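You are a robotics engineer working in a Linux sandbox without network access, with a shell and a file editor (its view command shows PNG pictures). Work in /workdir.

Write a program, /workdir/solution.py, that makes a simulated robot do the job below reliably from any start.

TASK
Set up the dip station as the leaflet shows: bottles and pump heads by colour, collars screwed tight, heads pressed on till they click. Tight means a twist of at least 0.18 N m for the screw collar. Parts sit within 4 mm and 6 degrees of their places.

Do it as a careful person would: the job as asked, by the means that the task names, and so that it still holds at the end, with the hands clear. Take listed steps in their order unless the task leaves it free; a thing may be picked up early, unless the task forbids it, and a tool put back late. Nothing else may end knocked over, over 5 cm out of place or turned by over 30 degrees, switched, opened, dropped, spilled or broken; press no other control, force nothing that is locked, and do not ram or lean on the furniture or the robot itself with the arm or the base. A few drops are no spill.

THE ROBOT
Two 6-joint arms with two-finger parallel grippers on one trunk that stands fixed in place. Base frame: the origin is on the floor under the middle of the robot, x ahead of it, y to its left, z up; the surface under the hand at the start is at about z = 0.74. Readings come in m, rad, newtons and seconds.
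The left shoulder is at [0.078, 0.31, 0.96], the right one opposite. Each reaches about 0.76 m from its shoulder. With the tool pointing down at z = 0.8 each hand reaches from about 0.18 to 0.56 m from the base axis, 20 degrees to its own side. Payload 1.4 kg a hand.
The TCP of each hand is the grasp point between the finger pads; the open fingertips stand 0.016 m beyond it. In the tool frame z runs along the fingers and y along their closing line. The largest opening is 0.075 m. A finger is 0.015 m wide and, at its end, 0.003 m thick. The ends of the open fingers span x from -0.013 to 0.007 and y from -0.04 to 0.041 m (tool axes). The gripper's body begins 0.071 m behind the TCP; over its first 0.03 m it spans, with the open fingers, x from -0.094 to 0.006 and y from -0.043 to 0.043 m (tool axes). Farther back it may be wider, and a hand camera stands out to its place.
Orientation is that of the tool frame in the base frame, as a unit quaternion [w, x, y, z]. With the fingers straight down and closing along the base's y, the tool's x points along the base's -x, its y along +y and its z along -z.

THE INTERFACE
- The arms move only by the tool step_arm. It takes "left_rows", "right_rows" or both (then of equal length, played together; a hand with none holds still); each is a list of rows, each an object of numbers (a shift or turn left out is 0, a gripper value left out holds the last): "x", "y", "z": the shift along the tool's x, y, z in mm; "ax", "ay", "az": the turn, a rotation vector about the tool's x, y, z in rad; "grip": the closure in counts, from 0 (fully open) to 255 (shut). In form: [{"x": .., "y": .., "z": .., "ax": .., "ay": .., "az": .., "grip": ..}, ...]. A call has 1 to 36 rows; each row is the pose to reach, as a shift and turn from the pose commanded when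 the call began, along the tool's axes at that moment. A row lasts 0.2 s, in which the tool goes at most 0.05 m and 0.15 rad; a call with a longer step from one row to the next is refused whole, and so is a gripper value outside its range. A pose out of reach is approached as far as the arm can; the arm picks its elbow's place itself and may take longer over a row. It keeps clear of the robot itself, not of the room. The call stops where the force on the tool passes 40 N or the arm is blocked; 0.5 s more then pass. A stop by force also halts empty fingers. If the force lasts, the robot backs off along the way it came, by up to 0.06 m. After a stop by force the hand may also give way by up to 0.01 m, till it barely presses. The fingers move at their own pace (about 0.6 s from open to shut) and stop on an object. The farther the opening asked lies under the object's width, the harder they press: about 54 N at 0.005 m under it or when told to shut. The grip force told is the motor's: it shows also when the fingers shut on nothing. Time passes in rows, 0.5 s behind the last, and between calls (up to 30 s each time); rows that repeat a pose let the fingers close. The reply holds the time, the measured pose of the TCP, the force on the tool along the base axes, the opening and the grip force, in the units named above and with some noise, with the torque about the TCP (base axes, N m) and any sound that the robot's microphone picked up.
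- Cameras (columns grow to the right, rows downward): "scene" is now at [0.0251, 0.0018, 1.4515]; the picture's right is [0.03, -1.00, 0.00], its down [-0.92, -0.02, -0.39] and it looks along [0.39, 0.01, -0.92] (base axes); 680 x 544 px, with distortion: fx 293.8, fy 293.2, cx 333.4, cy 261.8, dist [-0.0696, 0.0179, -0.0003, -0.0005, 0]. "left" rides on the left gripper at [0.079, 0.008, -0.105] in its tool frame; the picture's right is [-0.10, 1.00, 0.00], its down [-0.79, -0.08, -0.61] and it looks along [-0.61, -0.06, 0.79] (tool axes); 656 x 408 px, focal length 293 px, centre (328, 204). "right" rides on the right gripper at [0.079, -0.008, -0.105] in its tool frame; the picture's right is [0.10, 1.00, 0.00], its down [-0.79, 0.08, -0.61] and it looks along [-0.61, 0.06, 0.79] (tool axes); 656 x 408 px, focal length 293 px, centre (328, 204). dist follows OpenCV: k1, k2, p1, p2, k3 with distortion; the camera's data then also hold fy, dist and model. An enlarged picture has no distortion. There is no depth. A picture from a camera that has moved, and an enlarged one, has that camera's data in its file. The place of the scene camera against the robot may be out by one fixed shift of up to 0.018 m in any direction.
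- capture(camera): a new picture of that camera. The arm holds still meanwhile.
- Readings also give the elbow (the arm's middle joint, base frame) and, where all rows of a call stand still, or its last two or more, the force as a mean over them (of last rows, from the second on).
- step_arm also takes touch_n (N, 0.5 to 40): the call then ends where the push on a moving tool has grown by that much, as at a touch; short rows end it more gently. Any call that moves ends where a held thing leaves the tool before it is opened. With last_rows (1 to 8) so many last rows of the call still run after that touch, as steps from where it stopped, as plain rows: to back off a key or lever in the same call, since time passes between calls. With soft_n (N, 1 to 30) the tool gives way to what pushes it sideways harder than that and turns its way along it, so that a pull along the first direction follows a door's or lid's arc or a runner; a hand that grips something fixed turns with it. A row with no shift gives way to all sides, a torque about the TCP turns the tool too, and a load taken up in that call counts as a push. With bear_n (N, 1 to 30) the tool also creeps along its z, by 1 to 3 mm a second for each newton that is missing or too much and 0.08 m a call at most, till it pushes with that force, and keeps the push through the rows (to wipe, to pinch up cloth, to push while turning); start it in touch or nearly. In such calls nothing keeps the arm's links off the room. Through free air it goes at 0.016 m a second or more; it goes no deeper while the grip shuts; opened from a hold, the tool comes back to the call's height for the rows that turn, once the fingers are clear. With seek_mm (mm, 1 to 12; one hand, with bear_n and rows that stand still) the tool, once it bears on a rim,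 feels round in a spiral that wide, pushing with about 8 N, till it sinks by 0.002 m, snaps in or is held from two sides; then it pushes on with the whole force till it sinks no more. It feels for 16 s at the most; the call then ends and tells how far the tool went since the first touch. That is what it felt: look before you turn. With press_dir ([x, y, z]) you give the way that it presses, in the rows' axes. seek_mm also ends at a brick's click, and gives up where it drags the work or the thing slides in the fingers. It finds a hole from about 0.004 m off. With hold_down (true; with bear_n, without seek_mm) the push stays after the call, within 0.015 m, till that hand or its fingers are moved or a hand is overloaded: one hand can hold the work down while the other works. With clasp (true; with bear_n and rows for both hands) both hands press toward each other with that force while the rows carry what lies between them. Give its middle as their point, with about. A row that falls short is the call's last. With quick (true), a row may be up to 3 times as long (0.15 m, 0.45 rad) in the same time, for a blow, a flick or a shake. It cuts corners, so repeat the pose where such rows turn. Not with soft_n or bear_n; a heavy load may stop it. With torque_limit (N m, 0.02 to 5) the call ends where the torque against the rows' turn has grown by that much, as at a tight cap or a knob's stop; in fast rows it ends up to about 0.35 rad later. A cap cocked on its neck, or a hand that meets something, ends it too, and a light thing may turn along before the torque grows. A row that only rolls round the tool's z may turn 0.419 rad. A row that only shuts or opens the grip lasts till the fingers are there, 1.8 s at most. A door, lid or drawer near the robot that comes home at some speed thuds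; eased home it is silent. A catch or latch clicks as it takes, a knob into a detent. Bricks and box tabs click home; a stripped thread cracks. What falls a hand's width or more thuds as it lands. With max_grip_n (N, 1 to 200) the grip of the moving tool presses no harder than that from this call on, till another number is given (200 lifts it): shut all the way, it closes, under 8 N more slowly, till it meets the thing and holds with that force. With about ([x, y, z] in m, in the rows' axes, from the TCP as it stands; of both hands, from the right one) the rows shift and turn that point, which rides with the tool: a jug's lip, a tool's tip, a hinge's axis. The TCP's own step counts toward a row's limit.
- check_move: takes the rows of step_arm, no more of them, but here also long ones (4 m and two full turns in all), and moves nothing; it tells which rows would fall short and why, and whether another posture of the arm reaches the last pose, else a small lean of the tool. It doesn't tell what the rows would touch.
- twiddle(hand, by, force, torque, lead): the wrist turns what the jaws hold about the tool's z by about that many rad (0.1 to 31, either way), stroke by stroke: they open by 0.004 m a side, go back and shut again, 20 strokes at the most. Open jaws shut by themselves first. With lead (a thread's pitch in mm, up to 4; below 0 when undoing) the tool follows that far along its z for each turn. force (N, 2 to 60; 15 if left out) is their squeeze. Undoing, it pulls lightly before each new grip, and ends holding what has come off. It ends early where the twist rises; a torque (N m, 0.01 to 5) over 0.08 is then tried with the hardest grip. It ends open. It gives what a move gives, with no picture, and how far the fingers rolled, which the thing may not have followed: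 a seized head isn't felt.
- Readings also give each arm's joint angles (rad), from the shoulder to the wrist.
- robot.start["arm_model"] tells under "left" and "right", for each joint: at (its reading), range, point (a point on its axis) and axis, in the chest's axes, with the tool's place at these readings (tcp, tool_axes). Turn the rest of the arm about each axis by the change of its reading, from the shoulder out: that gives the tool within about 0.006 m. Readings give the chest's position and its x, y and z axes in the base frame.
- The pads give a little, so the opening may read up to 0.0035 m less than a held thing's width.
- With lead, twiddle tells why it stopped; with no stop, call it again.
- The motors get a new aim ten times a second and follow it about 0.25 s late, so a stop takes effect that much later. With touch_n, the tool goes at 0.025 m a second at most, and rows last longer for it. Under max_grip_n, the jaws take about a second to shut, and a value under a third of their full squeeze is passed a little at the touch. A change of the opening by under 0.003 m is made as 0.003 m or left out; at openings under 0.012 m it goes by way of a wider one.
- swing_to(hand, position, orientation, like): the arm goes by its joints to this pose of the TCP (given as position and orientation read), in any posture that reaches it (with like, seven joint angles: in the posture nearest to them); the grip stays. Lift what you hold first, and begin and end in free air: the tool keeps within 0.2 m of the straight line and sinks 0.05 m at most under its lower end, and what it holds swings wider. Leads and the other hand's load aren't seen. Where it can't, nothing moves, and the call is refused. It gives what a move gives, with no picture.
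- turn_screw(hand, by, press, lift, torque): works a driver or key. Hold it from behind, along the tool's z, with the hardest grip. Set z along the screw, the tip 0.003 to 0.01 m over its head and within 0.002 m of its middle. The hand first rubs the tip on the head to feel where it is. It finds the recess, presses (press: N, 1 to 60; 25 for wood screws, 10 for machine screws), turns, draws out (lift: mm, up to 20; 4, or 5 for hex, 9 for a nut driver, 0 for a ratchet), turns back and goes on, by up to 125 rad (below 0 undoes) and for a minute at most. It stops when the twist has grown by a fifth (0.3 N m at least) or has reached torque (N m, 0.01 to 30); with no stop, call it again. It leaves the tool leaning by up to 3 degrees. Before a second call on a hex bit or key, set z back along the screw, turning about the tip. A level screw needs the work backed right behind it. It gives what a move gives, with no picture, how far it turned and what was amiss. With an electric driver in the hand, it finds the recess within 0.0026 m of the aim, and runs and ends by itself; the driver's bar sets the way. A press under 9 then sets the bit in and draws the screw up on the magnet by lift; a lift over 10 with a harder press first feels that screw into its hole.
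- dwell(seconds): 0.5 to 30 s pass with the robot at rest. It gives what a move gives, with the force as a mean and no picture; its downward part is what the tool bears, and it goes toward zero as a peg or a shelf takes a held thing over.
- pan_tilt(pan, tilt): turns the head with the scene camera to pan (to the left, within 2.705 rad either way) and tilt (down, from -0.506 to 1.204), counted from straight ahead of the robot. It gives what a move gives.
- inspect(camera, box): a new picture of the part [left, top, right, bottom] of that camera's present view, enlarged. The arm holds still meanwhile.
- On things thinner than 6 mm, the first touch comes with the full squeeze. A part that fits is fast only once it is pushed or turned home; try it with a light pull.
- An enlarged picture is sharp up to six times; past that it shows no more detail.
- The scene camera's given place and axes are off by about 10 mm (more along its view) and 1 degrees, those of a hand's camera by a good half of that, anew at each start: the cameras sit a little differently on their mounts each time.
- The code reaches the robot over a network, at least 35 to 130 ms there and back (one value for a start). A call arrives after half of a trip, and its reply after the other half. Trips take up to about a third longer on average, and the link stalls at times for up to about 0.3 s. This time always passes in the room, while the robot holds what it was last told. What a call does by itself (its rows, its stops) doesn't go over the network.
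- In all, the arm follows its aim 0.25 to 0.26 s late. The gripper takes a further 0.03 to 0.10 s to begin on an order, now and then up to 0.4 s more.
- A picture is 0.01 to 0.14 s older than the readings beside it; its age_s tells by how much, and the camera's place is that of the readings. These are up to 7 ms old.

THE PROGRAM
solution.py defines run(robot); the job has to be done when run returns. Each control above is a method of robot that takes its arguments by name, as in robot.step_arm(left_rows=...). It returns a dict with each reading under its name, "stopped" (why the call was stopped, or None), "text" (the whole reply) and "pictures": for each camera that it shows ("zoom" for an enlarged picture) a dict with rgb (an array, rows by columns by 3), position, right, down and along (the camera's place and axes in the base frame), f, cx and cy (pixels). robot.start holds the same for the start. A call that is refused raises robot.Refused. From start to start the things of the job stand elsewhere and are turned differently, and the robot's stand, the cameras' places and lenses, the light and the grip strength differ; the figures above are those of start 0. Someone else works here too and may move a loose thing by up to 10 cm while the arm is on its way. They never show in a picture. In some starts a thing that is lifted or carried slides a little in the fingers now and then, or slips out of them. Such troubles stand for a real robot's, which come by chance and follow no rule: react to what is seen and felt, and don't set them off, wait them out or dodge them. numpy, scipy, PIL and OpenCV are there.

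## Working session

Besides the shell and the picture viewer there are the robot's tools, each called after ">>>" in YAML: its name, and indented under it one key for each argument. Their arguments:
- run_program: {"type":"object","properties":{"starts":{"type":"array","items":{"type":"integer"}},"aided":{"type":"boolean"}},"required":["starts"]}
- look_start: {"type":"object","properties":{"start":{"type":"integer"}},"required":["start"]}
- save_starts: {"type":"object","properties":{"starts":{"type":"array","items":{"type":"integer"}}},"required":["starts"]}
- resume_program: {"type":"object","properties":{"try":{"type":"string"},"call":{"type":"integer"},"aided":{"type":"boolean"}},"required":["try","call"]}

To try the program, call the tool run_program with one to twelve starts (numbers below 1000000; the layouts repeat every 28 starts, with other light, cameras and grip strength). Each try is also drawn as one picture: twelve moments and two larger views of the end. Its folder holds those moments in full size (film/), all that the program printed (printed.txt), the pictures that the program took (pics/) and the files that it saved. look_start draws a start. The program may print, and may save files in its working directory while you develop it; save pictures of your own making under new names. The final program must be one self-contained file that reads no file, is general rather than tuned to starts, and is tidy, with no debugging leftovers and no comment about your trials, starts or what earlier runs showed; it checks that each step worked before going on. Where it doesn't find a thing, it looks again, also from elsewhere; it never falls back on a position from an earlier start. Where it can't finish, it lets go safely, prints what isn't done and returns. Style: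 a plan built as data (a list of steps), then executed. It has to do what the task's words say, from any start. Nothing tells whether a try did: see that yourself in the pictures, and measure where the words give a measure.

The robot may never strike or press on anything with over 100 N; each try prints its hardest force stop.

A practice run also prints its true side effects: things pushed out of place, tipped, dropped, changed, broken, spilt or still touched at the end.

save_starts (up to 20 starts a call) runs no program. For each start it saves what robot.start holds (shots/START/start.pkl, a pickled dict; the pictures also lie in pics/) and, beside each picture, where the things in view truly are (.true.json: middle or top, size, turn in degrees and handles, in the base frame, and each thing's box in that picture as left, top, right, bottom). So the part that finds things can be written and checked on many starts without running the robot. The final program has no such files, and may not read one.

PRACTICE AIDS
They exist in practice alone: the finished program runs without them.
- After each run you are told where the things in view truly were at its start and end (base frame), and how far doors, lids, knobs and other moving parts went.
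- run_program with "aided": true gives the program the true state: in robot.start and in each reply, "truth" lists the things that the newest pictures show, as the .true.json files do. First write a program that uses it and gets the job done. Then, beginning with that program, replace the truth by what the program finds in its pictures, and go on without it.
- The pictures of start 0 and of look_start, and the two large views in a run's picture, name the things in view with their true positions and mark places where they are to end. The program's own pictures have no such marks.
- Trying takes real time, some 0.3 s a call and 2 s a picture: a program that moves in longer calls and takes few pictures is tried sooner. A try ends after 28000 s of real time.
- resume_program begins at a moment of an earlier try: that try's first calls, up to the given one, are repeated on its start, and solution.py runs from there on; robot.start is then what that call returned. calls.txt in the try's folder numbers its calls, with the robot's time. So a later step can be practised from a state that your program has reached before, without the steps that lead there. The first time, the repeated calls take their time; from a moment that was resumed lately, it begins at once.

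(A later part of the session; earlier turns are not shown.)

```bash
cd /workdir; ls; wc -l src/*.py tools/*.py; cat tools/build.py; cat tools/hooks.py; cat tools/sum.sh tools/lg.sh
```

```text
pics
runs
shots
solution.py
src
start0
tools
view
    83 src/a_math.py
   129 src/b_solid.py
    98 src/c_models.py
   397 src/d_vision.py
   317 src/e_arm.py
   315 src/f_scene.py
   285 src/g_plan.py
   563 src/h_job.py
    31 tools/base.py
     8 tools/build.py
    70 tools/dev.py
    32 tools/dry.py
     5 tools/ed.py
    13 tools/exp_collar1.py
    18 tools/exp_drops.py
    15 tools/exp_pan.py
   134 tools/hooks.py
    34 tools/kin.py
    15 tools/mont.py
    24 tools/offline.py
    38 tools/shape.py
    60 tools/shapes.py
    26 tools/world.py
  2710 total
import sys,glob,argparse
p=argparse.ArgumentParser();p.add_argument('--final',action='store_true');p.add_argument('--resume');p.add_argument('--last',type=int,default=999);p.add_argument('--exp');p.add_argument('--out',default='/workdir/solution.py')
a=p.parse_args()
s=''.join(open(f).read() for f in sorted(glob.glob('/workdir/src/*.py')))
if not a.final:
    s+=open('/workdir/tools/hooks.py').read()+f'\nRESUME={("/workdir/"+a.resume) if a.resume else None!r}\nLAST={a.last}\n'
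    if a.exp:s+=open(a.exp).read()
compile(s,'solution.py','exec');open(a.out,'w').write(s);print(len(s.split('\n')),'lines')


# ================================================================ development hooks
import pickle, time, sys, traceback, os
np.set_printoptions(precision=1, suppress=True, linewidth=200)
U = np.r_[[MM] * 3, [DEG] * 3]
DEV = dict(calls=0, clock=0, truth=[], log=[], job=None, quiet=False)
_G = globals()
class _P(pickle.Pickler):
    def persistent_id(s, o):
        if o is DEV.get('robot'): return 'robot'
        if isinstance(o, type) and _G.get(o.__name__) is o and o.__module__ == Job.__module__: return o.__name__
class _U(pickle.Unpickler):
    def persistent_load(s, n): return DEV.get('robot') if n == 'robot' else _G[n]
def say(*a):
    if 'robot' in DEV:
        with open('log.txt', 'a') as f: print(f"[{DEV['calls']} {DEV['clock']:.0f}s]", *a, file=f)
    else: print(*a)
def checkpoint(job, step):
    with open(f"ck_{DEV['calls']:04d}.pkl", 'wb') as f: _P(f).dump((job, step))
_call = Hand.call
def _logged(self, name, aims=(), **a):
    DEV['calls'] += 1
    r = _call(self, name, aims, **a)
    DEV['clock'] = r.get('clock', DEV['clock']); DEV['reply'] = r
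    if r.get('truth'): DEV['truth'] = r['truth']
    extra = [l for l in r['text'].split('\n') if not l.startswith(('left', 'right', 'chest', 'clock', 'head', 'truth')) and name != 'capture']
    extra = [e[:200] for e in extra if e != r['stopped'] and 'stopped' not in e and 'times; it has' not in e]
    if r.get('stopped') or extra: say('   robot:', self.side, (r['stopped'] or '').replace('the force on the tool changed by as much as was asked', 'TOUCH').split('; the commanded pose now')[0][:230], extra or '')
    DEV['log'].append(dict(call=DEV['calls'], name=name, side=self.side, args={k: v for k, v in a.items() if 'rows' not in k}, pose=self.pose, angles=self.angles, aim=self.aim,
                           force=self.force, torque=self.torque, opening=self.opening, clock=DEV['clock']))
    return r
Hand.call = _logged
_play = Hand.play
def _play2(self, *a, **k):
    r = _play(self, *a, **k); DEV['log'][-1]['aim'] = self.aim; return r
Hand.play = _play2
def draw(pic, frames, wanted=None, s=2, g=.8):
    im = cv2.resize((255 * (pic.raw / 255.) ** g).astype(np.uint8), None, fx=s, fy=s, interpolation=cv2.INTER_CUBIC)
    e = outline(pic, frames, wanted or frames, spacing=5)
    if e:
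        o, w = edge_candidates(pic, e, 3); ok = np.max((w > .15) * (np.abs(o) < 1.3), 1)
        for p, k in zip(e['pixels'], ok):
            cv2.circle(im, tuple(((p + .5) * s * 16 - 8).astype(int)), 16, (0, 255, 255) if k else (255, 0, 255), -1, cv2.LINE_AA, 4)
    return np.ascontiguousarray(im[::-1, ::-1, ::-1])
def snap(pic, tag=''):
    sc = DEV['job'].scene
    cv2.imwrite(f"ov_{DEV['calls']:04d}_{pic.frame.parent.name[0]}{tag}.jpg", draw(pic, [sc.table] + sc.known(), sc.known()))
def rel(thing):
    sc = DEV['job'].scene
    return difference(inverse(sc.station.world) @ thing.world, np.eye(4)) / U
def truth_of(thing):
    key = thing.name.split()[-1]; sc = DEV['job'].scene; best = None
    mid = apply(inverse(sc.station.world) @ thing.world, (thing.skin.min(0) + thing.skin.max(0)) / 2) + [.608, 0, .74]
    for t in DEV['truth']:
        if t['name'].split()[-1] == key and (thing.colour or '') in t['name']:
            d = mid - t['centre']
            if best is None or norm(d) < norm(best[0]): best = d, t
    if not best: return ''
    return f"err {best[0] / MM} yaw {wrap(rel(thing)[5] - best[1]['yaw'] - 90, thing.kind.period):.1f} tilt {best[1].get('tilt')}"
def dev_collar(job, hand, collar):
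    job.other(hand).picture(); y = rel(collar)[1] * MM
    return [(t['yaw'], t['tilt']) for t in DEV['truth'] if abs(t['centre'][1] - y) < .02 and abs(t['centre'][0] - .608) < .02]
_find = Scene.find
def _find2(self, picture, thing, *a, **k):
    t = time.process_time(); r = _find(self, picture, thing, *a, **k)
    if r: say('  found', thing.name, '%.2f %d w%.2f m%.2f g%.2f s%.2f' % DEV['accepted'][2:8], rel(thing), truth_of(thing), f'{time.process_time() - t:.1f}s')
    return r
Scene.find = _find2
_fit = Scene.sight
def _fit2(self, *a):
    f = _fit(self, *a); DEV['fit'] = f; DEV.setdefault('fits', []).append(f); return f
Scene.sight = _fit2
_look = Scene.look
def _look2(self, hand, focus=None, zoom=None):
    before = hand.pose; DEV['fits'] = []; t = time.process_time()
    r = _look(self, hand, focus, zoom)
    for f in DEV['fits'][:1]: say('  look', hand.side, 'zoom' if zoom is not None else '', '%.2f %d' % f[2:4], difference(hand.pose, before) / U, [m.name for m in f.missing] or '', f'{time.process_time() - t:.1f}s')
    if not focus: snap(r[0])
    return r
Scene.look = _look2
_accept = Scene.accept
def _accept2(self, s): DEV['accepted'] = s; _accept(self, s)
Scene.accept = _accept2
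_confirm = Scene.confirm
def _confirm2(self, pictures, thing, *a, **k):
    before = thing.world; DEV['fits'] = []; r = _confirm(self, pictures, thing, *a, **k); A, B, *C = DEV['fits']; B = ([c for c in C if c is DEV['accepted']] + [B])[0]
    say('  confirm', thing.name, r, '%.2f %d w%.2f m%.2f' % A[2:6], 'WIDE %.2f %d w%.2f m%.2f' % B[2:6] if DEV['accepted'] is B else '', 'moved', difference(thing.world, before) / U, truth_of(thing))
    for p in pictures: snap(p)
    return r
Scene.confirm = _confirm2
_attempt = Job.attempt
class _Stop(BaseException): pass
def _attempt2(self, step):
    texts = [s.text for stage in self.plan() for s in stage]; k = texts.index(step.text)
    if step.text in DEV['done']: return True
    say('STEP', k, step.text); checkpoint(self, list(DEV['done']))
    if k >= LAST and k < len(texts) - 1: raise _Stop
    def action(*a):
        try: step.action(*a)
        except Trouble as e: say('TROUBLE', e); raise
        except ValueError: say(traceback.format_exc()); raise
    ok = _attempt(self, Step(step.text, action, step.arguments))
    if ok: DEV['done'].append(step.text)
    return ok
Job.attempt = _attempt2
def run(robot):
    DEV['robot'] = robot; DEV['reply'] = robot.start; DEV['truth'] = robot.start.get('truth', []); DEV['done'] = []
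    if RESUME:
        job, DEV['done'] = _U(open(RESUME, 'rb')).load(); DEV['calls'] = int(RESUME[-8:-4])
        for h in job.hands: h.drift = getattr(h, 'drift', np.zeros(6))
        for h in job.hands: h.read(robot.start)
        refresh(job)
    else: job = Job(robot)
    DEV['job'] = job
    try:
        if 'prepare' in _G: prepare(job)
        if 'experiment' in _G and RESUME: experiment(job)
        else:
            try:
                left = job.execute(job.plan()); checkpoint(job, DEV['done'])
                say('LEFT', [s.text for s in left]); print('left:', len(left))
            except _Stop: pass
            if 'experiment' in _G: experiment(job)
    except Exception as e: say(traceback.format_exc()); print('EXC', repr(e)); checkpoint(job, DEV['done'])
    say('END')
    pickle.dump(DEV['log'], open('log.pkl', 'wb'))
def refresh(job):
    sc = job.scene; job.planner.failed = getattr(job.planner, 'failed', [])
    for t in sc.collars: t.solids = COLLAR
    for c, t in sc.heads.items(): t.solids = head_solids(c)
    if sc.pan.seated: sc.pan.solids = OPEN_PAN
    for t in sc.things: k = t.name.split()[-1]; t.kind = KINDS[k]; t.pinches = PINCHES.get(k); t.vain_searches = 0
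    sc.surveyed = job.order is not None; sc.table.solids[0] = box((200, 1000 * FAR), (-500, 500), (-20, 0), 'table', mute=True)
#!/bin/bash
for d in "$@"; do echo "== $d $(tail -1 $d/log.txt)"; grep -A0 "TROUBLE\|Error\|LEFT\|not in\|thud\|left the tool\|40 N\|blocked\|crack" $d/log.txt | cut -c1-${W:-170} | head -${N:-25}; done
#!/bin/bash
# key lines of a log
grep "DROP\|STEP\|TRACK\|IDENT\|RESCUE\|RELEASE\|HOP\|TROUBLE\|Error\|LEFT\|not in\|thud\|left the tool\|40 N\|blocked\|crack\|False\|Traceback" $1/log.txt | cut -c1-${W:-170}
```

```bash
cd /workdir; cat src/h_job.py | head -420
```

```text
# ---------------------------------------------------------------- the job

TRIES = 7

# The pan's way into its recess, from its seat: x, y (away from the hand) and z in mm, roll and pitch in degrees, and the push in N.
TIP_IN = np.array([(3.5, 4, 17, 1.2, -6, 0, 0, 0), (3.5, 4, 8.3, 1.2, -6, 0, 0, -1), (3.5, 0, 8.3, 1.2, -6, 0, -3, -1),
                   (3.5, 0, 5.4, 0, -6, 0, -2, -1.5), (0, 0, 5.4, 0, -6, -3, -1.5, -1), (0, 0, 2, 0, 0, -1.5, -.5, -3),
                   (0, 0, 0, 0, 0, 0, 0, -5), (0, 0, 0, 0, 0, 0, 0, -.5)])

Step = namedtuple('Step', 'text action arguments')


class Job:
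    def __init__(self, robot):
        self.scene = Scene(robot)
        self.planner = Planner(self.scene)
        self.hands, self.order = self.scene.hands, None

    # ------------------------------------------------------------ moving and looking

    def other(self, hand):
        return self.hands[hand is self.hands[0]]

    def travel(self, hand, goal, opening=None):
        """Takes a hand to a goal and to an opening; in a tight place, its fingers don't open till they are out of it."""
        if opening and (opening < hand.opening or self.planner.roomy(hand.pose)):
            hand.open_to(opening)
        reply = hand.follow(self.planner.route(hand, goal, 0.018 if hand.held else 0.03))
        if reply['stopped']:
            raise Trouble(f"the {hand.side} hand was stopped on its way: {reply['stopped']}")
        if opening:
            hand.open_to(opening)

    def back_off(self, hand, distance=BACK_OFF):
        hand.move(backed_off(hand.pose, distance), 0.01)
        if self.planner.roomy(hand.pose):
            hand.open_to(FULL_OPENING)

    def park(self, hand, point=None):
        """Takes a hand aside, from where it looks at a point if one is given."""
        goal = view_pose(hand, PARK) if point is None else watch_pose(hand, point)
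        if norm(difference(hand.pose, goal) * [1, 1, 1, *[0 if point is None else .3] * 3]) > 0.03:
            self.travel(hand, goal, FULL_OPENING)
            self.scene.look(hand)

    def go_to_look(self, hand, goal):
        try:
            self.park(self.other(hand))
            self.travel(hand, goal, FULL_OPENING)
        except Trouble as trouble:
            print(trouble)
            say('TROUBLE on the way to look', trouble)

    def survey(self):
        """Looks over the table till every part has shown in two pictures and the pockets' labels are clear."""
        scene = self.scene
        clear = lambda: scene.labels() and all(thing.trust == SURE for thing in scene.things)
        for views in (VIEWS, MORE_VIEWS):
            for hand in self.hands:
                for view in views:
                    if views is VIEWS or not clear():
                        self.go_to_look(hand, view_pose(hand, view))
                        scene.take_stock(hand)
        if not scene.labels() or not scene.rack.trust:
            raise Trouble("the pockets' labels or the rack don't show")
        self.order, scene.surveyed = scene.labels(), True
        scene.station.solids = station_solids(self.order)

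    def track_down(self, thing):
        """Finds a thing however it lies, by close looks from two sides: where it was, where its paint shows, and all over."""
        scene, traces, tried, thing.trust = self.scene, [], [], LOST
        spot = np.r_[np.clip(thing.points.mean(0)[:2], (0.3, -0.45), (FAR, 0.45)), TABLE + 0.025]
        everywhere = sorted((np.array([x, y, spot[2]]) for x in (0.3, 0.5, 0.66) for y in (-0.4, -0.14, 0.14, 0.4)),
                            key=lambda place: norm(place - spot))
        while spot is not None and len(tried) < 24:
            say('TRACK', thing.name, spot / MM)
            close, tried = [], tried + [spot]
            for hand, goal in self.planner.vantages(spot):
                self.go_to_look(hand, goal)
                traces.append(scene.trace(hand))
                close.append(scene.trace(hand, spot))
            spots = scene.spots(traces + close, thing)
            if scene.recognise(close, thing, spots):
                return
            spot = next((spot for spot in spots + everywhere if norm(spot - tried).min() > 0.03), None)

    def search(self, thing):
        """Makes sure of a thing's place, and looks for whatever else is lost, as it may be in the way."""
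        scene = self.scene
        for other in [thing, *scene.things, thing]:
            if other.trust < (SURE if other is thing else SEEN) and other.vain_searches < (4 if other is thing else 1):
                self.track_down(other)
                other.vain_searches += not other.trust
        if not thing.trust:
            raise Trouble(f"the {thing.name} can't be found")

    def watch(self, hand, thing, *beside):
        """Looks at a thing with the hand at work and, enlarged, with the other one."""
        pictures = self.scene.look(hand, thing) + self.scene.look(self.other(hand), thing, thing.points.mean(0))
        return self.scene.confirm(pictures, thing, thing.in_grip(5, 5) if thing.parent else thing.doubt(4, 4, 3, 4), *beside)

    # ------------------------------------------------------------ taking and putting down

    def grip(self, thing, hand, grasp, width):
        scene, before = self.scene, backed_off(thing.world @ grasp)
        self.travel(hand, before, FULL_OPENING if self.planner.roomy(before) else width + 14 * MM)
        pictures, planned = scene.look(hand, focus=thing), thing.world
        if paint_match(pictures[0], scene.known(), thing)[2] > 0.25 and not scene.confirm(pictures, thing, thing.on_table(6, 6)):
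            scene.find_again(pictures[0], thing)
        if thing.trust < SURE or norm(thing.position - planned[:3, 3]) > 15 * MM:
            raise Trouble(f"the {thing.name} isn't where it was")
        hand.open_to(width + 14 * MM)
        hand.move(backed_off(thing.world @ grasp, 24 * MM), 0.01)
        hand.settle(backed_off(thing.world @ grasp, 24 * MM), 1.5 * MM, 2)
        for force in (8, 10):
            if not hand.move(thing.world @ grasp, 0.005, touch_n=force)['stopped']:
                break
        if norm(hand.pose[:3, 3] - (thing.world @ grasp)[:3, 3]) > 9 * MM:
            self.give_up_grasp(thing, grasp, 'met something at')
        scene.confirm(scene.look(hand, focus=thing), thing, thing.on_table(2, 2))
        hand.settle(thing.world @ grasp, 1.3 * MM, 3)
        hand.still(2, 0.)
        say('  gripped', hand.opening / MM, difference(hand.pose, thing.world @ grasp) / U, hand.force)
        if abs(hand.opening - width) > 5 * MM:
            self.give_up_grasp(thing, grasp, 'missed')
        scene.pick_up(hand, thing, grasp)

    def give_up_grasp(self, thing, grasp, mishap):
        thing.trust = SEEN
        self.planner.failed.append(thing.world @ grasp)
        raise Trouble(f'the fingers {mishap} the {thing.name}')

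    def take(self, thing, hand, grasp, width):
        self.grip(thing, hand, grasp, width)
        pinch, gripped = apply(grasp, thing.kind.point), thing.local
        hand.move(raised(hand.pose, self.planner.way_out(thing)), 0.008)
        self.scene.look(self.other(hand), focus=thing)
        self.scene.confirm(self.scene.look(hand, focus=thing), thing, thing.in_grip(4, 5))
        if norm(apply(thing.local, pinch) - apply(gripped, pinch)) > min(4 * MM + thing.kind.height / 4, 12 * MM):
            raise Trouble(f'the {thing.name} slid in the fingers')

    def line_up(self, hand, goal, *beside):
        """Brings the held thing to a pose, which goal() gives by what is known, till the cameras agree."""
        thing, sightings = hand.held, 0
        for _ in range(4):
            seen = self.watch(hand, thing, *beside)
            miss, sightings = difference(thing.world, goal()), sightings + seen
            say('  line up', miss / U)
            if seen and norm(miss * [1, 1, .25, .04, .04, .06]) < 1.4 * MM:
                return
            hand.settle(goal() @ inverse(thing.local), 1.1 * MM, 5)
        if not sightings:
            raise Trouble(f"the {thing.name} doesn't show in the fingers as it was taken")

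    def lower(self, hand, rest, *forces, step=0.003):
        """Moves the held thing down onto a pose till it is pushed back; if that is short of it, again with the next force."""
        for force in forces:
            hand.move(raised(rest, -3 * MM) @ inverse(hand.held.local), step, touch_n=force)
            say('  lowered', difference(hand.held.world, rest) / U, hand.force)
            if hand.held.position[2] < rest[2, 3] + 1.5 * MM:
                break

    def let_go(self, hand, rest, doubt):
        """Opens and backs off. The thing is taken to come to rest as high and as level as the given pose."""
        thing, hand.held = hand.held, None
        spin = yaw_of(thing.world[:3, :3] @ rest[:3, :3].T)
        thing.local = pose(np.r_[thing.position[:2], rest[2, 3]], turn(UP * spin) @ rest[:3, :3])
        thing.parent, thing.trust = None, SEEN
        self.scene.place(thing, thing.local, thing.doubt(*doubt))
        hand.still(2, hand.opening + 8.5 * MM)
        self.back_off(hand)

    def put_down(self, hand, place):
        thing = hand.held
        self.watch(hand, thing)
        hand.settle(raised(place.pose, place.lift) @ inverse(thing.local), 2 * MM, 2)
        self.lower(hand, place.pose, 3, 5)
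        on_table = apply(place.pose, thing.skin)[:, 2].min() < TABLE + 12 * MM
        rest = thing.toppled(place.pose) if on_table else place.pose
        self.let_go(hand, rest, (1.5, 0.2, 0.1, 1.5))
        if norm(difference(rest, place.pose)[3:]) > 12 * DEG or not self.watch(hand, thing):
            thing.trust = LOST

    def holes(self, pump):
        """The free holes in which a pump can hang."""
        scene = self.scene
        holes = [raised(bottle.world, (NECK_TOP - FLANGE) * MM) for bottle in scene.bottles.values()] + scene.slots()
        return [Place(hole, (FLANGE + 8) * MM) for hole in holes
                if all(norm(hole[:3, 3] - other.position) > 0.02 for other in scene.known(pump) if other in scene.pumps)]

    def relays(self, thing):
        """Places where a thing may be put down to be taken anew, in groups from the handiest on."""
        scene, known = self.scene, self.scene.known(thing)
        groups = [self.holes(thing)] if thing in scene.pumps else []
        lying = [side for side in thing.kind.sides if abs(side[2]) < 1 and tilt_of(thing.world) > 30 * DEG]
        for sides, x, pitch in (([-UP], 0.44, 0.06), ([-UP], 0.36, 0.06), (lying, 0.4, 0.12)):
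            spots = [upright((x, y, TABLE), yaw * DEG) @ thing.resting(side) for y in np.arange(-0.24, 0.25, pitch)
                     for side in sides for yaw in range(0, 360 if sides is lying else thing.kind.period, 45)]
            if sides is lying or thing not in scene.pumps:
                groups.append([Place(spot, 20 * MM) for spot in spots if gaps(known, apply(spot, thing.skin)).min() > 20 * MM])
        return groups

    def free(self, thing):
        """Takes a thing that lies badly, or else a loose one beside it, to an open place, turning it toward upright."""
        scene = self.scene
        apart = lambda other: gaps([other], thing.points).min()
        beside = sorted((other for other in scene.known(thing) if other.loose and apart(other) < 0.05), key=apart)
        for least, other in product((0.15, 0.03), [thing] + beside):
            grasp = self.planner.rescue(other, self.rest_tilt(other), least)
            if grasp:
                say('RESCUE', other.name, grasp.hand.side, 'w %.0f' % (grasp.width / MM), 'tool z', np.round((other.world @ grasp.pose)[:3, 2], 2).tolist(), 'slant %.2f' % (other.world @ grasp.pose)[2, 1], apply(grasp.pose, TIP) / MM)
                self.park(self.other(grasp.hand), other.position)
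                other.haunts = [other.world]
                self.take(other, *grasp)
                return self.put_away(grasp.hand)
        self.drag_out(thing)

    def drag_out(self, thing):
        """Draws a thing that no grasp takes into the open."""
        hand, way = self.planner.drag(thing) or (None, None)
        if not hand or not thing.loose:
            thing.trust = SEEN
            raise Trouble(f'no grasp takes the {thing.name}')
        say('DRAG', thing.name, hand.side, way[1][:3, 2], (way[3] - way[1])[:3, 3] / MM)
        self.park(self.other(hand), thing.position)
        self.travel(hand, backed_off(way[0]), FULL_OPENING)
        self.scene.confirm(self.scene.look(hand, thing), thing, thing.on_table(3, 3))
        hand.still(2, 0.)
        hand.settle(way[0], 2 * MM, 3)
        thing.trust = LOST
        path = [*between(way[0], way[1], 5 * MM), *between(way[1], way[3], 5 * MM), raised(way[3], 20 * MM)]
        hand.follow(path, pushes=[-2 * UP * (place[2, 3] < way[1][2, 3] + MM) for place in path], touch_n=10)
        self.back_off(hand)

    def rest_tilt(self, thing):
        """How a thing is best put on the table: pumps can't stand."""
        return 90 * DEG * (thing in self.scene.pumps)

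    def fetch(self, thing, goal):
        """Gets a thing into a hand over its goal, regrasping on the way as needed. Returns the hand and the final pose."""
        for _ in range(8):
            self.search(thing)
            ready = tilt_of(thing.world) < 10 * DEG or thing.loose and thing.kind.height > 50 * MM
            hop = ready and self.planner.hop(thing, goal, self.relays(thing))
            if not hop:
                self.free(thing)
                continue
            grasp, place, last = hop
            hand, thing.haunts = grasp.hand, [p for p in (thing.world, place.pose) if apply(p, thing.skin)[:, 2].min() > TABLE + 3 * MM]
            say('HOP', thing.name, hand.side, 'lean %.0f' % (tilt_of(grasp.pose @ np.diag([1, -1, -1, 1])) / DEG), last, place.pose[:3, 3] / MM, 'tilt %.0f>%.0f' % (tilt_of(thing.world) / DEG, tilt_of(place.pose) / DEG))
            self.park(self.other(hand), raised(place.pose, place.lift)[:3, 3])
            self.take(thing, *grasp)
            self.travel(hand, raised(place.pose, place.lift) @ inverse(thing.local))
            self.scene.belief.loosen(thing, thing.in_grip(1, 1))
            if last:
                return hand, place.pose
            self.put_down(hand, place)
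        raise Trouble(f"the {thing.name} can't be brought to its place")

    def put_away(self, hand):
        """Gets rid of what a hand holds: lets go of it where it is fast, else puts it down on the handiest free place."""
        thing = hand.held
        if thing.seated:
            return self.let_go(hand, thing.world, (2, 2, 2, 3))
        self.watch(hand, thing)
        hand.move(raised(hand.pose, self.planner.way_out(thing)), 0.008)
        place = self.planner.release(hand, self.rest_tilt(thing))
        say('RELEASE', thing.name, place.pose[:3, 3] / MM, 'tilt %.0f lean %.0f' % (tilt_of(place.pose) / DEG, 180 - tilt_of(place.pose @ inverse(thing.local)) / DEG))
        self.park(self.other(hand), place.pose[:3, 3])
        self.travel(hand, raised(place.pose, place.lift) @ inverse(thing.local))
        self.put_down(hand, place)

    def recover(self):
        """Empties both hands and takes them clear of the work."""
        for hand in sorted(self.hands, key=lambda hand: hand.pose[2, 3]):
            for tries_left in (2, 1, 0):
                try:
                    hand.still(2)
                    if hand.held and tries_left:
                        self.put_away(hand)
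                    elif hand.held:
                        self.lower(hand, hand.held.toppled(hand.held.world), 4)
                        self.let_go(hand, hand.held.world, (5, 5, 5, 5))
                    elif hand.opening < FULL_OPENING - 5 * MM:
                        hand.still(2, hand.opening + 10 * MM)
                        self.back_off(hand, 30 * MM)
                    break
                except Trouble as trouble:
                    print(trouble)
                    say('TROUBLE in recovery', trouble)

    # ------------------------------------------------------------ the steps

    def sink_in(self, hand, base, seat, depth):
        """Lowers the held thing straight into its seat, and feels for the way if it lands on the rim."""
        self.line_up(hand, lambda: raised(base.world @ seat, depth + 5 * MM), base)
        self.lower(hand, base.world @ seat, 5, 7)
        miss = difference(hand.held.world, base.world @ seat)
        if depth - 8 * MM < miss[2] < depth + 3 * MM and norm(miss[:2]) < 4 * MM:
            hand.still(3, bear_n=8, seek_mm=4)
            self.lower(hand, base.world @ seat, 6)

    def tip_in(self, hand, base, seat, _):
        """Dips the near corner of the pan into its recess, draws it against the two walls there, and lays it flat."""
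        out, shares = np.sign(hand.pose[1, 2]), np.array([[.3], [.6], [.9], [1], [1]])
        way = np.vstack([TIP_IN[:1], *(a + shares * (b - a) for a, b in zip(TIP_IN, TIP_IN[1:]))])
        way *= MM, out * MM, MM, out * DEG, DEG, 1, out, 1
        place = lambda row: base.world @ nudged(seat, np.r_[row[:5], 0])
        self.line_up(hand, lambda: place(way[0]), base)
        hand.follow([place(row) @ inverse(hand.held.local) for row in way[1:]], pushes=way[1:, 5:])
        say('  tipped', difference(hand.held.world, base.world @ seat) / U, hand.force)

    def insert(self, thing, base, seat, depth, way_in):
        """Puts a thing into a seat of this depth, given in the axes of its base."""
        self.search(thing)
        if not thing.sits(base.world @ seat):
            hand, goal = self.fetch(thing, Place(base.world @ seat, depth + 18 * MM))
            seat = inverse(base.world) @ goal
            for _ in range(5):
                way_in(hand, base, seat, depth)
                self.watch(hand, thing, base)
                if thing.sits(base.world @ seat):
                    break
                say('  not in', difference(thing.world, base.world @ seat) / U)
                hand.move(raised(hand.pose, (base.world @ seat)[2, 3] + depth + 8 * MM - thing.position[2]), 0.005)
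            else:
                raise Trouble(f"the {thing.name} doesn't go in")
            self.let_go(hand, base.world @ seat, (1.5, 1.5, 1.5, 1.5))
            seen = self.watch(hand, thing, base)
            say('SEATED', thing.name, difference(thing.world, base.world @ seat) / U)
            if not seen or not thing.sits(base.world @ seat):
                raise Trouble(f"the {thing.name} doesn't show in its seat")
        thing.seated = True

    def put_pan(self):
        self.insert(self.scene.pan, self.scene.station, pose(np.array([RECESS_X, 0, PLATE_TOP]) * MM),
                    (RECESS_TOP - PLATE_TOP) * MM, self.tip_in)
        self.scene.pan.solids = OPEN_PAN

    def put_bottle(self, pocket):
        self.insert(self.scene.bottles[self.order[pocket]], self.scene.station,
                    pose(np.array([0, POCKET_Y[pocket], PLATE_TOP]) * MM), (POCKET_TOP - PLATE_TOP) * MM, self.sink_in)

    def put_pump(self, pocket):
        pumps, bottle = self.scene.pumps, self.scene.bottles[self.order[pocket]]
        for k, pump in enumerate(pumps):
            if pump.trust and pump.sits(raised(bottle.world, (NECK_TOP - FLANGE) * MM)):
                pumps[k], pumps[pocket] = pumps[pocket], pump
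        self.insert(pumps[pocket], bottle, pose(UP * (NECK_TOP - FLANGE) * MM), FLANGE * MM, self.sink_in)

    def parts(self, pocket):
        scene, colour = self.scene, self.order[pocket]
        return scene.bottles[colour], scene.pumps[pocket], scene.collars[pocket], scene.heads[colour]

    def hang_collar(self, pocket):
        """Threads a collar over its pump and leaves it on the bottle's neck."""
        bottle, pump, collar, _ = self.parts(pocket)
        over = lambda height, axes: pose(apply(pump.world, UP * height * MM), axes)
        hung = lambda slack: norm(collar.position - apply(bottle.world, UP * THREAD_START * MM)) < slack * MM
        self.search(collar)
        if not hung(9):
            rise = pump.position[2] - bottle.position[2] + (STEM_TOP + 14 - THREAD_START) * MM
            hand, goal = self.fetch(collar, Place(raised(bottle.world, THREAD_START * MM), rise))
            threaded = lambda: collar.position[2] < apply(pump.world, UP * (BARREL_TOP - 5) * MM)[2]
            for attempt in range(4):
                self.line_up(hand, lambda: over(BARREL_TOP - 12 if threaded() else STEM_TOP + 4, goal[:3, :3]), pump, bottle)
                self.lower(hand, over(THREAD_START - NECK_TOP + FLANGE, goal[:3, :3]), 3, 4)
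                if hung(4) or threaded() and attempt:
                    break
            else:
                raise Trouble("a collar doesn't go over its pump")
            self.let_go(hand, goal, (2, 4, 2, 0))
            if not self.watch(hand, collar, pump, bottle) or not hung(9):
                raise Trouble("a collar doesn't show on its bottle")
        collar.seated = True
        say('HUNG', difference(collar.world, bottle.world) / U)

    def twist_home(self, hand, centre):
        """Turns what is gripped in small steps till it resists well, and takes the twist off again.
        Returns how far it went before it was firm, or None if it didn't get firm."""
        start, firm = hand.pose, []
        turned = lambda: -yaw_of(hand.pose @ inverse(start))
        for _ in range(20):
            stopped = hand.follow([swung(start, centre, -turned() - 0.04)], rest=2)['stopped']
            firm += [turned()] * bool(hand.torque[2] > FIRM_TWIST)
            if stopped or hand.torque[2] > TWIST or len(firm) > 5:
                break
        went = firm[0] if hand.torque[2] > FIRM_TWIST else None
        say('    twist', np.array(firm) / DEG, np.round(hand.torque, 2).tolist(), hand.force)
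        for _ in range(5):
            hand.follow([swung(start, centre, 0.007 - turned())], rest=2)
            if hand.torque[2] < 0.1:
                break
        return went

    def put_collar(self, pocket):
        """Runs a collar down in long strokes, then tightens it from a centred grip till a new grip finds it still tight."""
        scene, (bottle, pump, collar, _) = self.scene, self.parts(pocket)
        if not collar.seated:
            self.hang_collar(pocket)
        hand, lean, first, last = self.planner.arc(collar)
        last, width = max(last, first - 100 * DEG), collar.kind.width
        say('ARC', hand.side, lean / DEG, first / DEG, last / DEG)
        self.park(self.other(hand), collar.position)
        grasp = lambda heading: pose(collar.position) @ grasp_of(collar.kind, heading, lean)
        self.travel(hand, backed_off(grasp(first)), width + 14 * MM)
        self.watch(hand, collar, pump, bottle)
        hand.move(grasp(first), 0.006, touch_n=8)
        heading, down, twists = first, False, []
        for _ in range(26):
            hand.follow([grasp(h) for h in np.linspace(heading, first, int(abs(first - heading) / 0.12) + 2)[1:]])
            scene.confirm(scene.look(hand, collar), collar, collar.doubt(1, 3, 1, 0), pump, bottle)
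            hand.settle(grasp(first), 1.1 * MM if down else 1.8 * MM, 4)
            hand.still(2, 0.)
            if abs(hand.opening - width) > 5 * MM:
                raise Trouble('the fingers missed a collar')
            start = hand.pose
            if down:
```

```bash
cd /workdir; sed -n 420,570p src/h_job.py
```

```text
            if down:
                twists.append(self.twist_home(hand, collar.position))
                down = twists[-1] is not None
                say('    before release', dev_collar(self, hand, collar))
            else:
                twists = []
                down = bool(hand.follow([swung(start, collar.position, -angle, -angle * LEAD)
                                         for angle in np.arange(0.08, first - last, 0.08)], torque_limit=0.3)['stopped'])
            stroke = -yaw_of(hand.pose @ inverse(start))
            heading, height = first - stroke, max(collar.position[2] - stroke * LEAD, bottle.position[2] + THREAD_END * MM)
            say('  stroke %.0f' % (stroke / DEG), np.round(hand.torque, 2).tolist(), hand.force, difference(collar.world, bottle.world)[:3] / MM)
            scene.place(collar, pose(np.r_[apply(bottle.world, UP * THREAD_END * MM)[:2], height]), collar.doubt(.5, .7, .5, 0))
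            hand.still(2, width + 10 * MM)
            if down: say('    after release', dev_collar(self, hand, collar))
            if down and len(twists) > 1 and twists[-1] < 5 * DEG:
                break
        else:
            raise Trouble("a collar doesn't get tight")
        hand.move(backed_off(hand.pose), 0.01, opening=width + 14 * MM)
        scene.belief.loosen(collar, collar.doubt(1, 2, 1, 0))
        seen = self.watch(hand, collar, pump, bottle)
        say('TIGHT', difference(collar.world, bottle.world) / U, dev_collar(self, hand, collar))
        if seen and not collar.sits(raised(bottle.world, THREAD_END * MM)):
            raise Trouble("a collar is stiff but isn't down on its bottle")

    def snap_on(self, hand):
        """Presses the held thing down ever harder till it clicks, and eases off again. Returns whether it clicked."""
        eased, resting = hand.aim, hand.force[2]
        for _ in range(9):
            reply = hand.press(4)
            clicked = 'snap' in reply['text'] or 'click' in reply['text']
            say('  press', hand.force)
            if clicked or reply['stopped'] or max(hand.force[2] - resting, norm(hand.force) - 2) > 31:
                break
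        if not reply['stopped']:
            hand.play([*np.linspace(hand.aim, eased + 0.06 * (hand.aim - eased), 5)[1:]])
        self.scene.belief.loosen(hand.frame, 3 * hand.SLACK)
        return clicked

    def put_head(self, pocket):
        """Presses a head onto its pump's stem and turns its spout over the pan. It is aimed a little short, since the soft
        wrist lets it slide outward at the touch."""
        scene, (bottle, pump, _, head) = self.scene, self.parts(pocket)
        over = lambda height: pose(apply(pump.world, UP * (STEM_TOP + height) * MM), scene.station.world[:3, :3])
        if head.seated:
            self.search(head)
            hop = self.planner.hop(head, Place(over(-SOCKET), 0), [])
            if not hop:
                raise Trouble(f'no grasp turns the {head.name}')
            hand = hop[0].hand
            self.park(self.other(hand), head.position)
            self.grip(head, *hop[0])
            head.seated = True
        else:
            hand, _ = self.fetch(head, Place(over(-2), 17 * MM))
        short = -1.3 * MM * unit(hand.pose[:3, 2] * [1, 1, 0])
        for _ in range(8):
            if head.seated:
                break
            self.line_up(hand, lambda: shifted(over(4), short), pump, bottle)
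            for force in (3, 4, 6):
                self.lower(hand, shifted(over(-SOCKET), short), force, step=0.002)
                self.watch(hand, head, pump, bottle)
                miss = difference(head.world, over(0))
                say('ON', miss / U)
                if miss[2] < -0.8 * MM or norm(miss[:2]) > 2 * MM:
                    break
            if miss[2] < -0.8 * MM and norm(miss[:2]) < 3 * MM:
                head.seated = self.snap_on(hand)
                self.watch(hand, head, pump, bottle)
                head.seated |= head.position[2] < over(1.5 - SOCKET)[2, 3]
            if not head.seated:
                hand.move(raised(hand.pose, over(5)[2, 3] - head.position[2]), 0.003)
        if not head.seated:
            raise Trouble(f"the {head.name} doesn't click on")
        askew = difference(head.world, over(0))[5]
        if abs(askew) > 2 * DEG:
            hand.move(swung(hand.pose, head.position, -askew), 0.005)
        self.let_go(hand, over(-SOCKET), (2, 2, 1.5, 3))
        seen = self.watch(hand, head, pump, bottle)
        say('HEAD', difference(head.world, over(0)) / U)
        if not seen or not head.sits(over(-SOCKET)):
            head.seated = not seen or head.position[2] < over(3 - SOCKET)[2, 3]
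            raise Trouble(f"the {head.name} doesn't show straight on its pump")

    def check_head(self, pocket):
        """Looks from both sides whether a head still points over the pan, and sets it right if not."""
        scene, (bottle, pump, _, head) = self.scene, self.parts(pocket)
        for hand in self.hands:
            self.park(hand, head.position)
        scene.belief.loosen(head, head.doubt(.5, .5, .5, 6))
        pictures = [scene.look(hand, head, head.position)[0] for hand in self.hands]
        if not scene.confirm(pictures, head, head.doubt(2, 2, 2, 15), pump, bottle):
            head.haunts = [head.world @ upright((0, 0, 0), yaw * DEG) for yaw in range(0, 360, 15)]
            self.track_down(head)
        seat = pose(apply(pump.world, UP * (STEM_TOP - SOCKET) * MM), scene.station.world[:3, :3])
        say('CHECK', head.name, difference(head.world, seat) / U, truth_of(head))
        if not head.trust or not head.sits(seat):
            head.seated = norm(head.position - seat[:3, 3]) < 4 * MM
            self.put_head(pocket)

    def finish(self):
        for hand in self.hands:
            self.park(hand)

    def plan(self):
        """The stages in the leaflet's order. The steps of one stage may be done in any order."""
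        each = lambda text, action, pockets: [Step(text.format(('left', 'middle', 'right')[k]), action, (k,)) for k in pockets]
        return [[Step(f'check the {hand.side} camera', self.scene.calibrate_camera, (hand,)) for hand in self.hands],
                [Step('find the parts', self.survey, ())],
                [Step('put the drip pan into its recess', self.put_pan, ())],
                each('put the {} bottle into its pocket', self.put_bottle, (1, 0, 2)),
                each('put a pump into the {} bottle', self.put_pump, (0, 1, 2)),
                each('screw a collar onto the {} bottle', self.put_collar, (0, 1, 2)),
                each('press the head onto the {} pump', self.put_head, (1, 0, 2)),
                each('check the head on the {} pump', self.check_head, (1, 0, 2)),
                [Step('take the hands clear', self.finish, ())]]

    def attempt(self, step):
        try:
            step.action(*step.arguments)
            return True
        except (Trouble, ValueError) as trouble:
            print(f'{step.text}: {trouble}')
            self.recover()
            return False

    def execute(self, plan):
        """Works through the stages; a step that fails comes up again after the others of its stage. Returns those not done."""
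        left = [step for stage in plan for step in stage]
        for stage in plan:
            for step in stage * TRIES:
                if step in left and self.attempt(step):
                    left.remove(step)
            if any(step in left for step in stage):
                self.attempt(plan[-1][-1])
                break
        return left


def run(robot):
    job = Job(robot)
    for step in job.execute(job.plan()):
        print('not done:', step.text)
```

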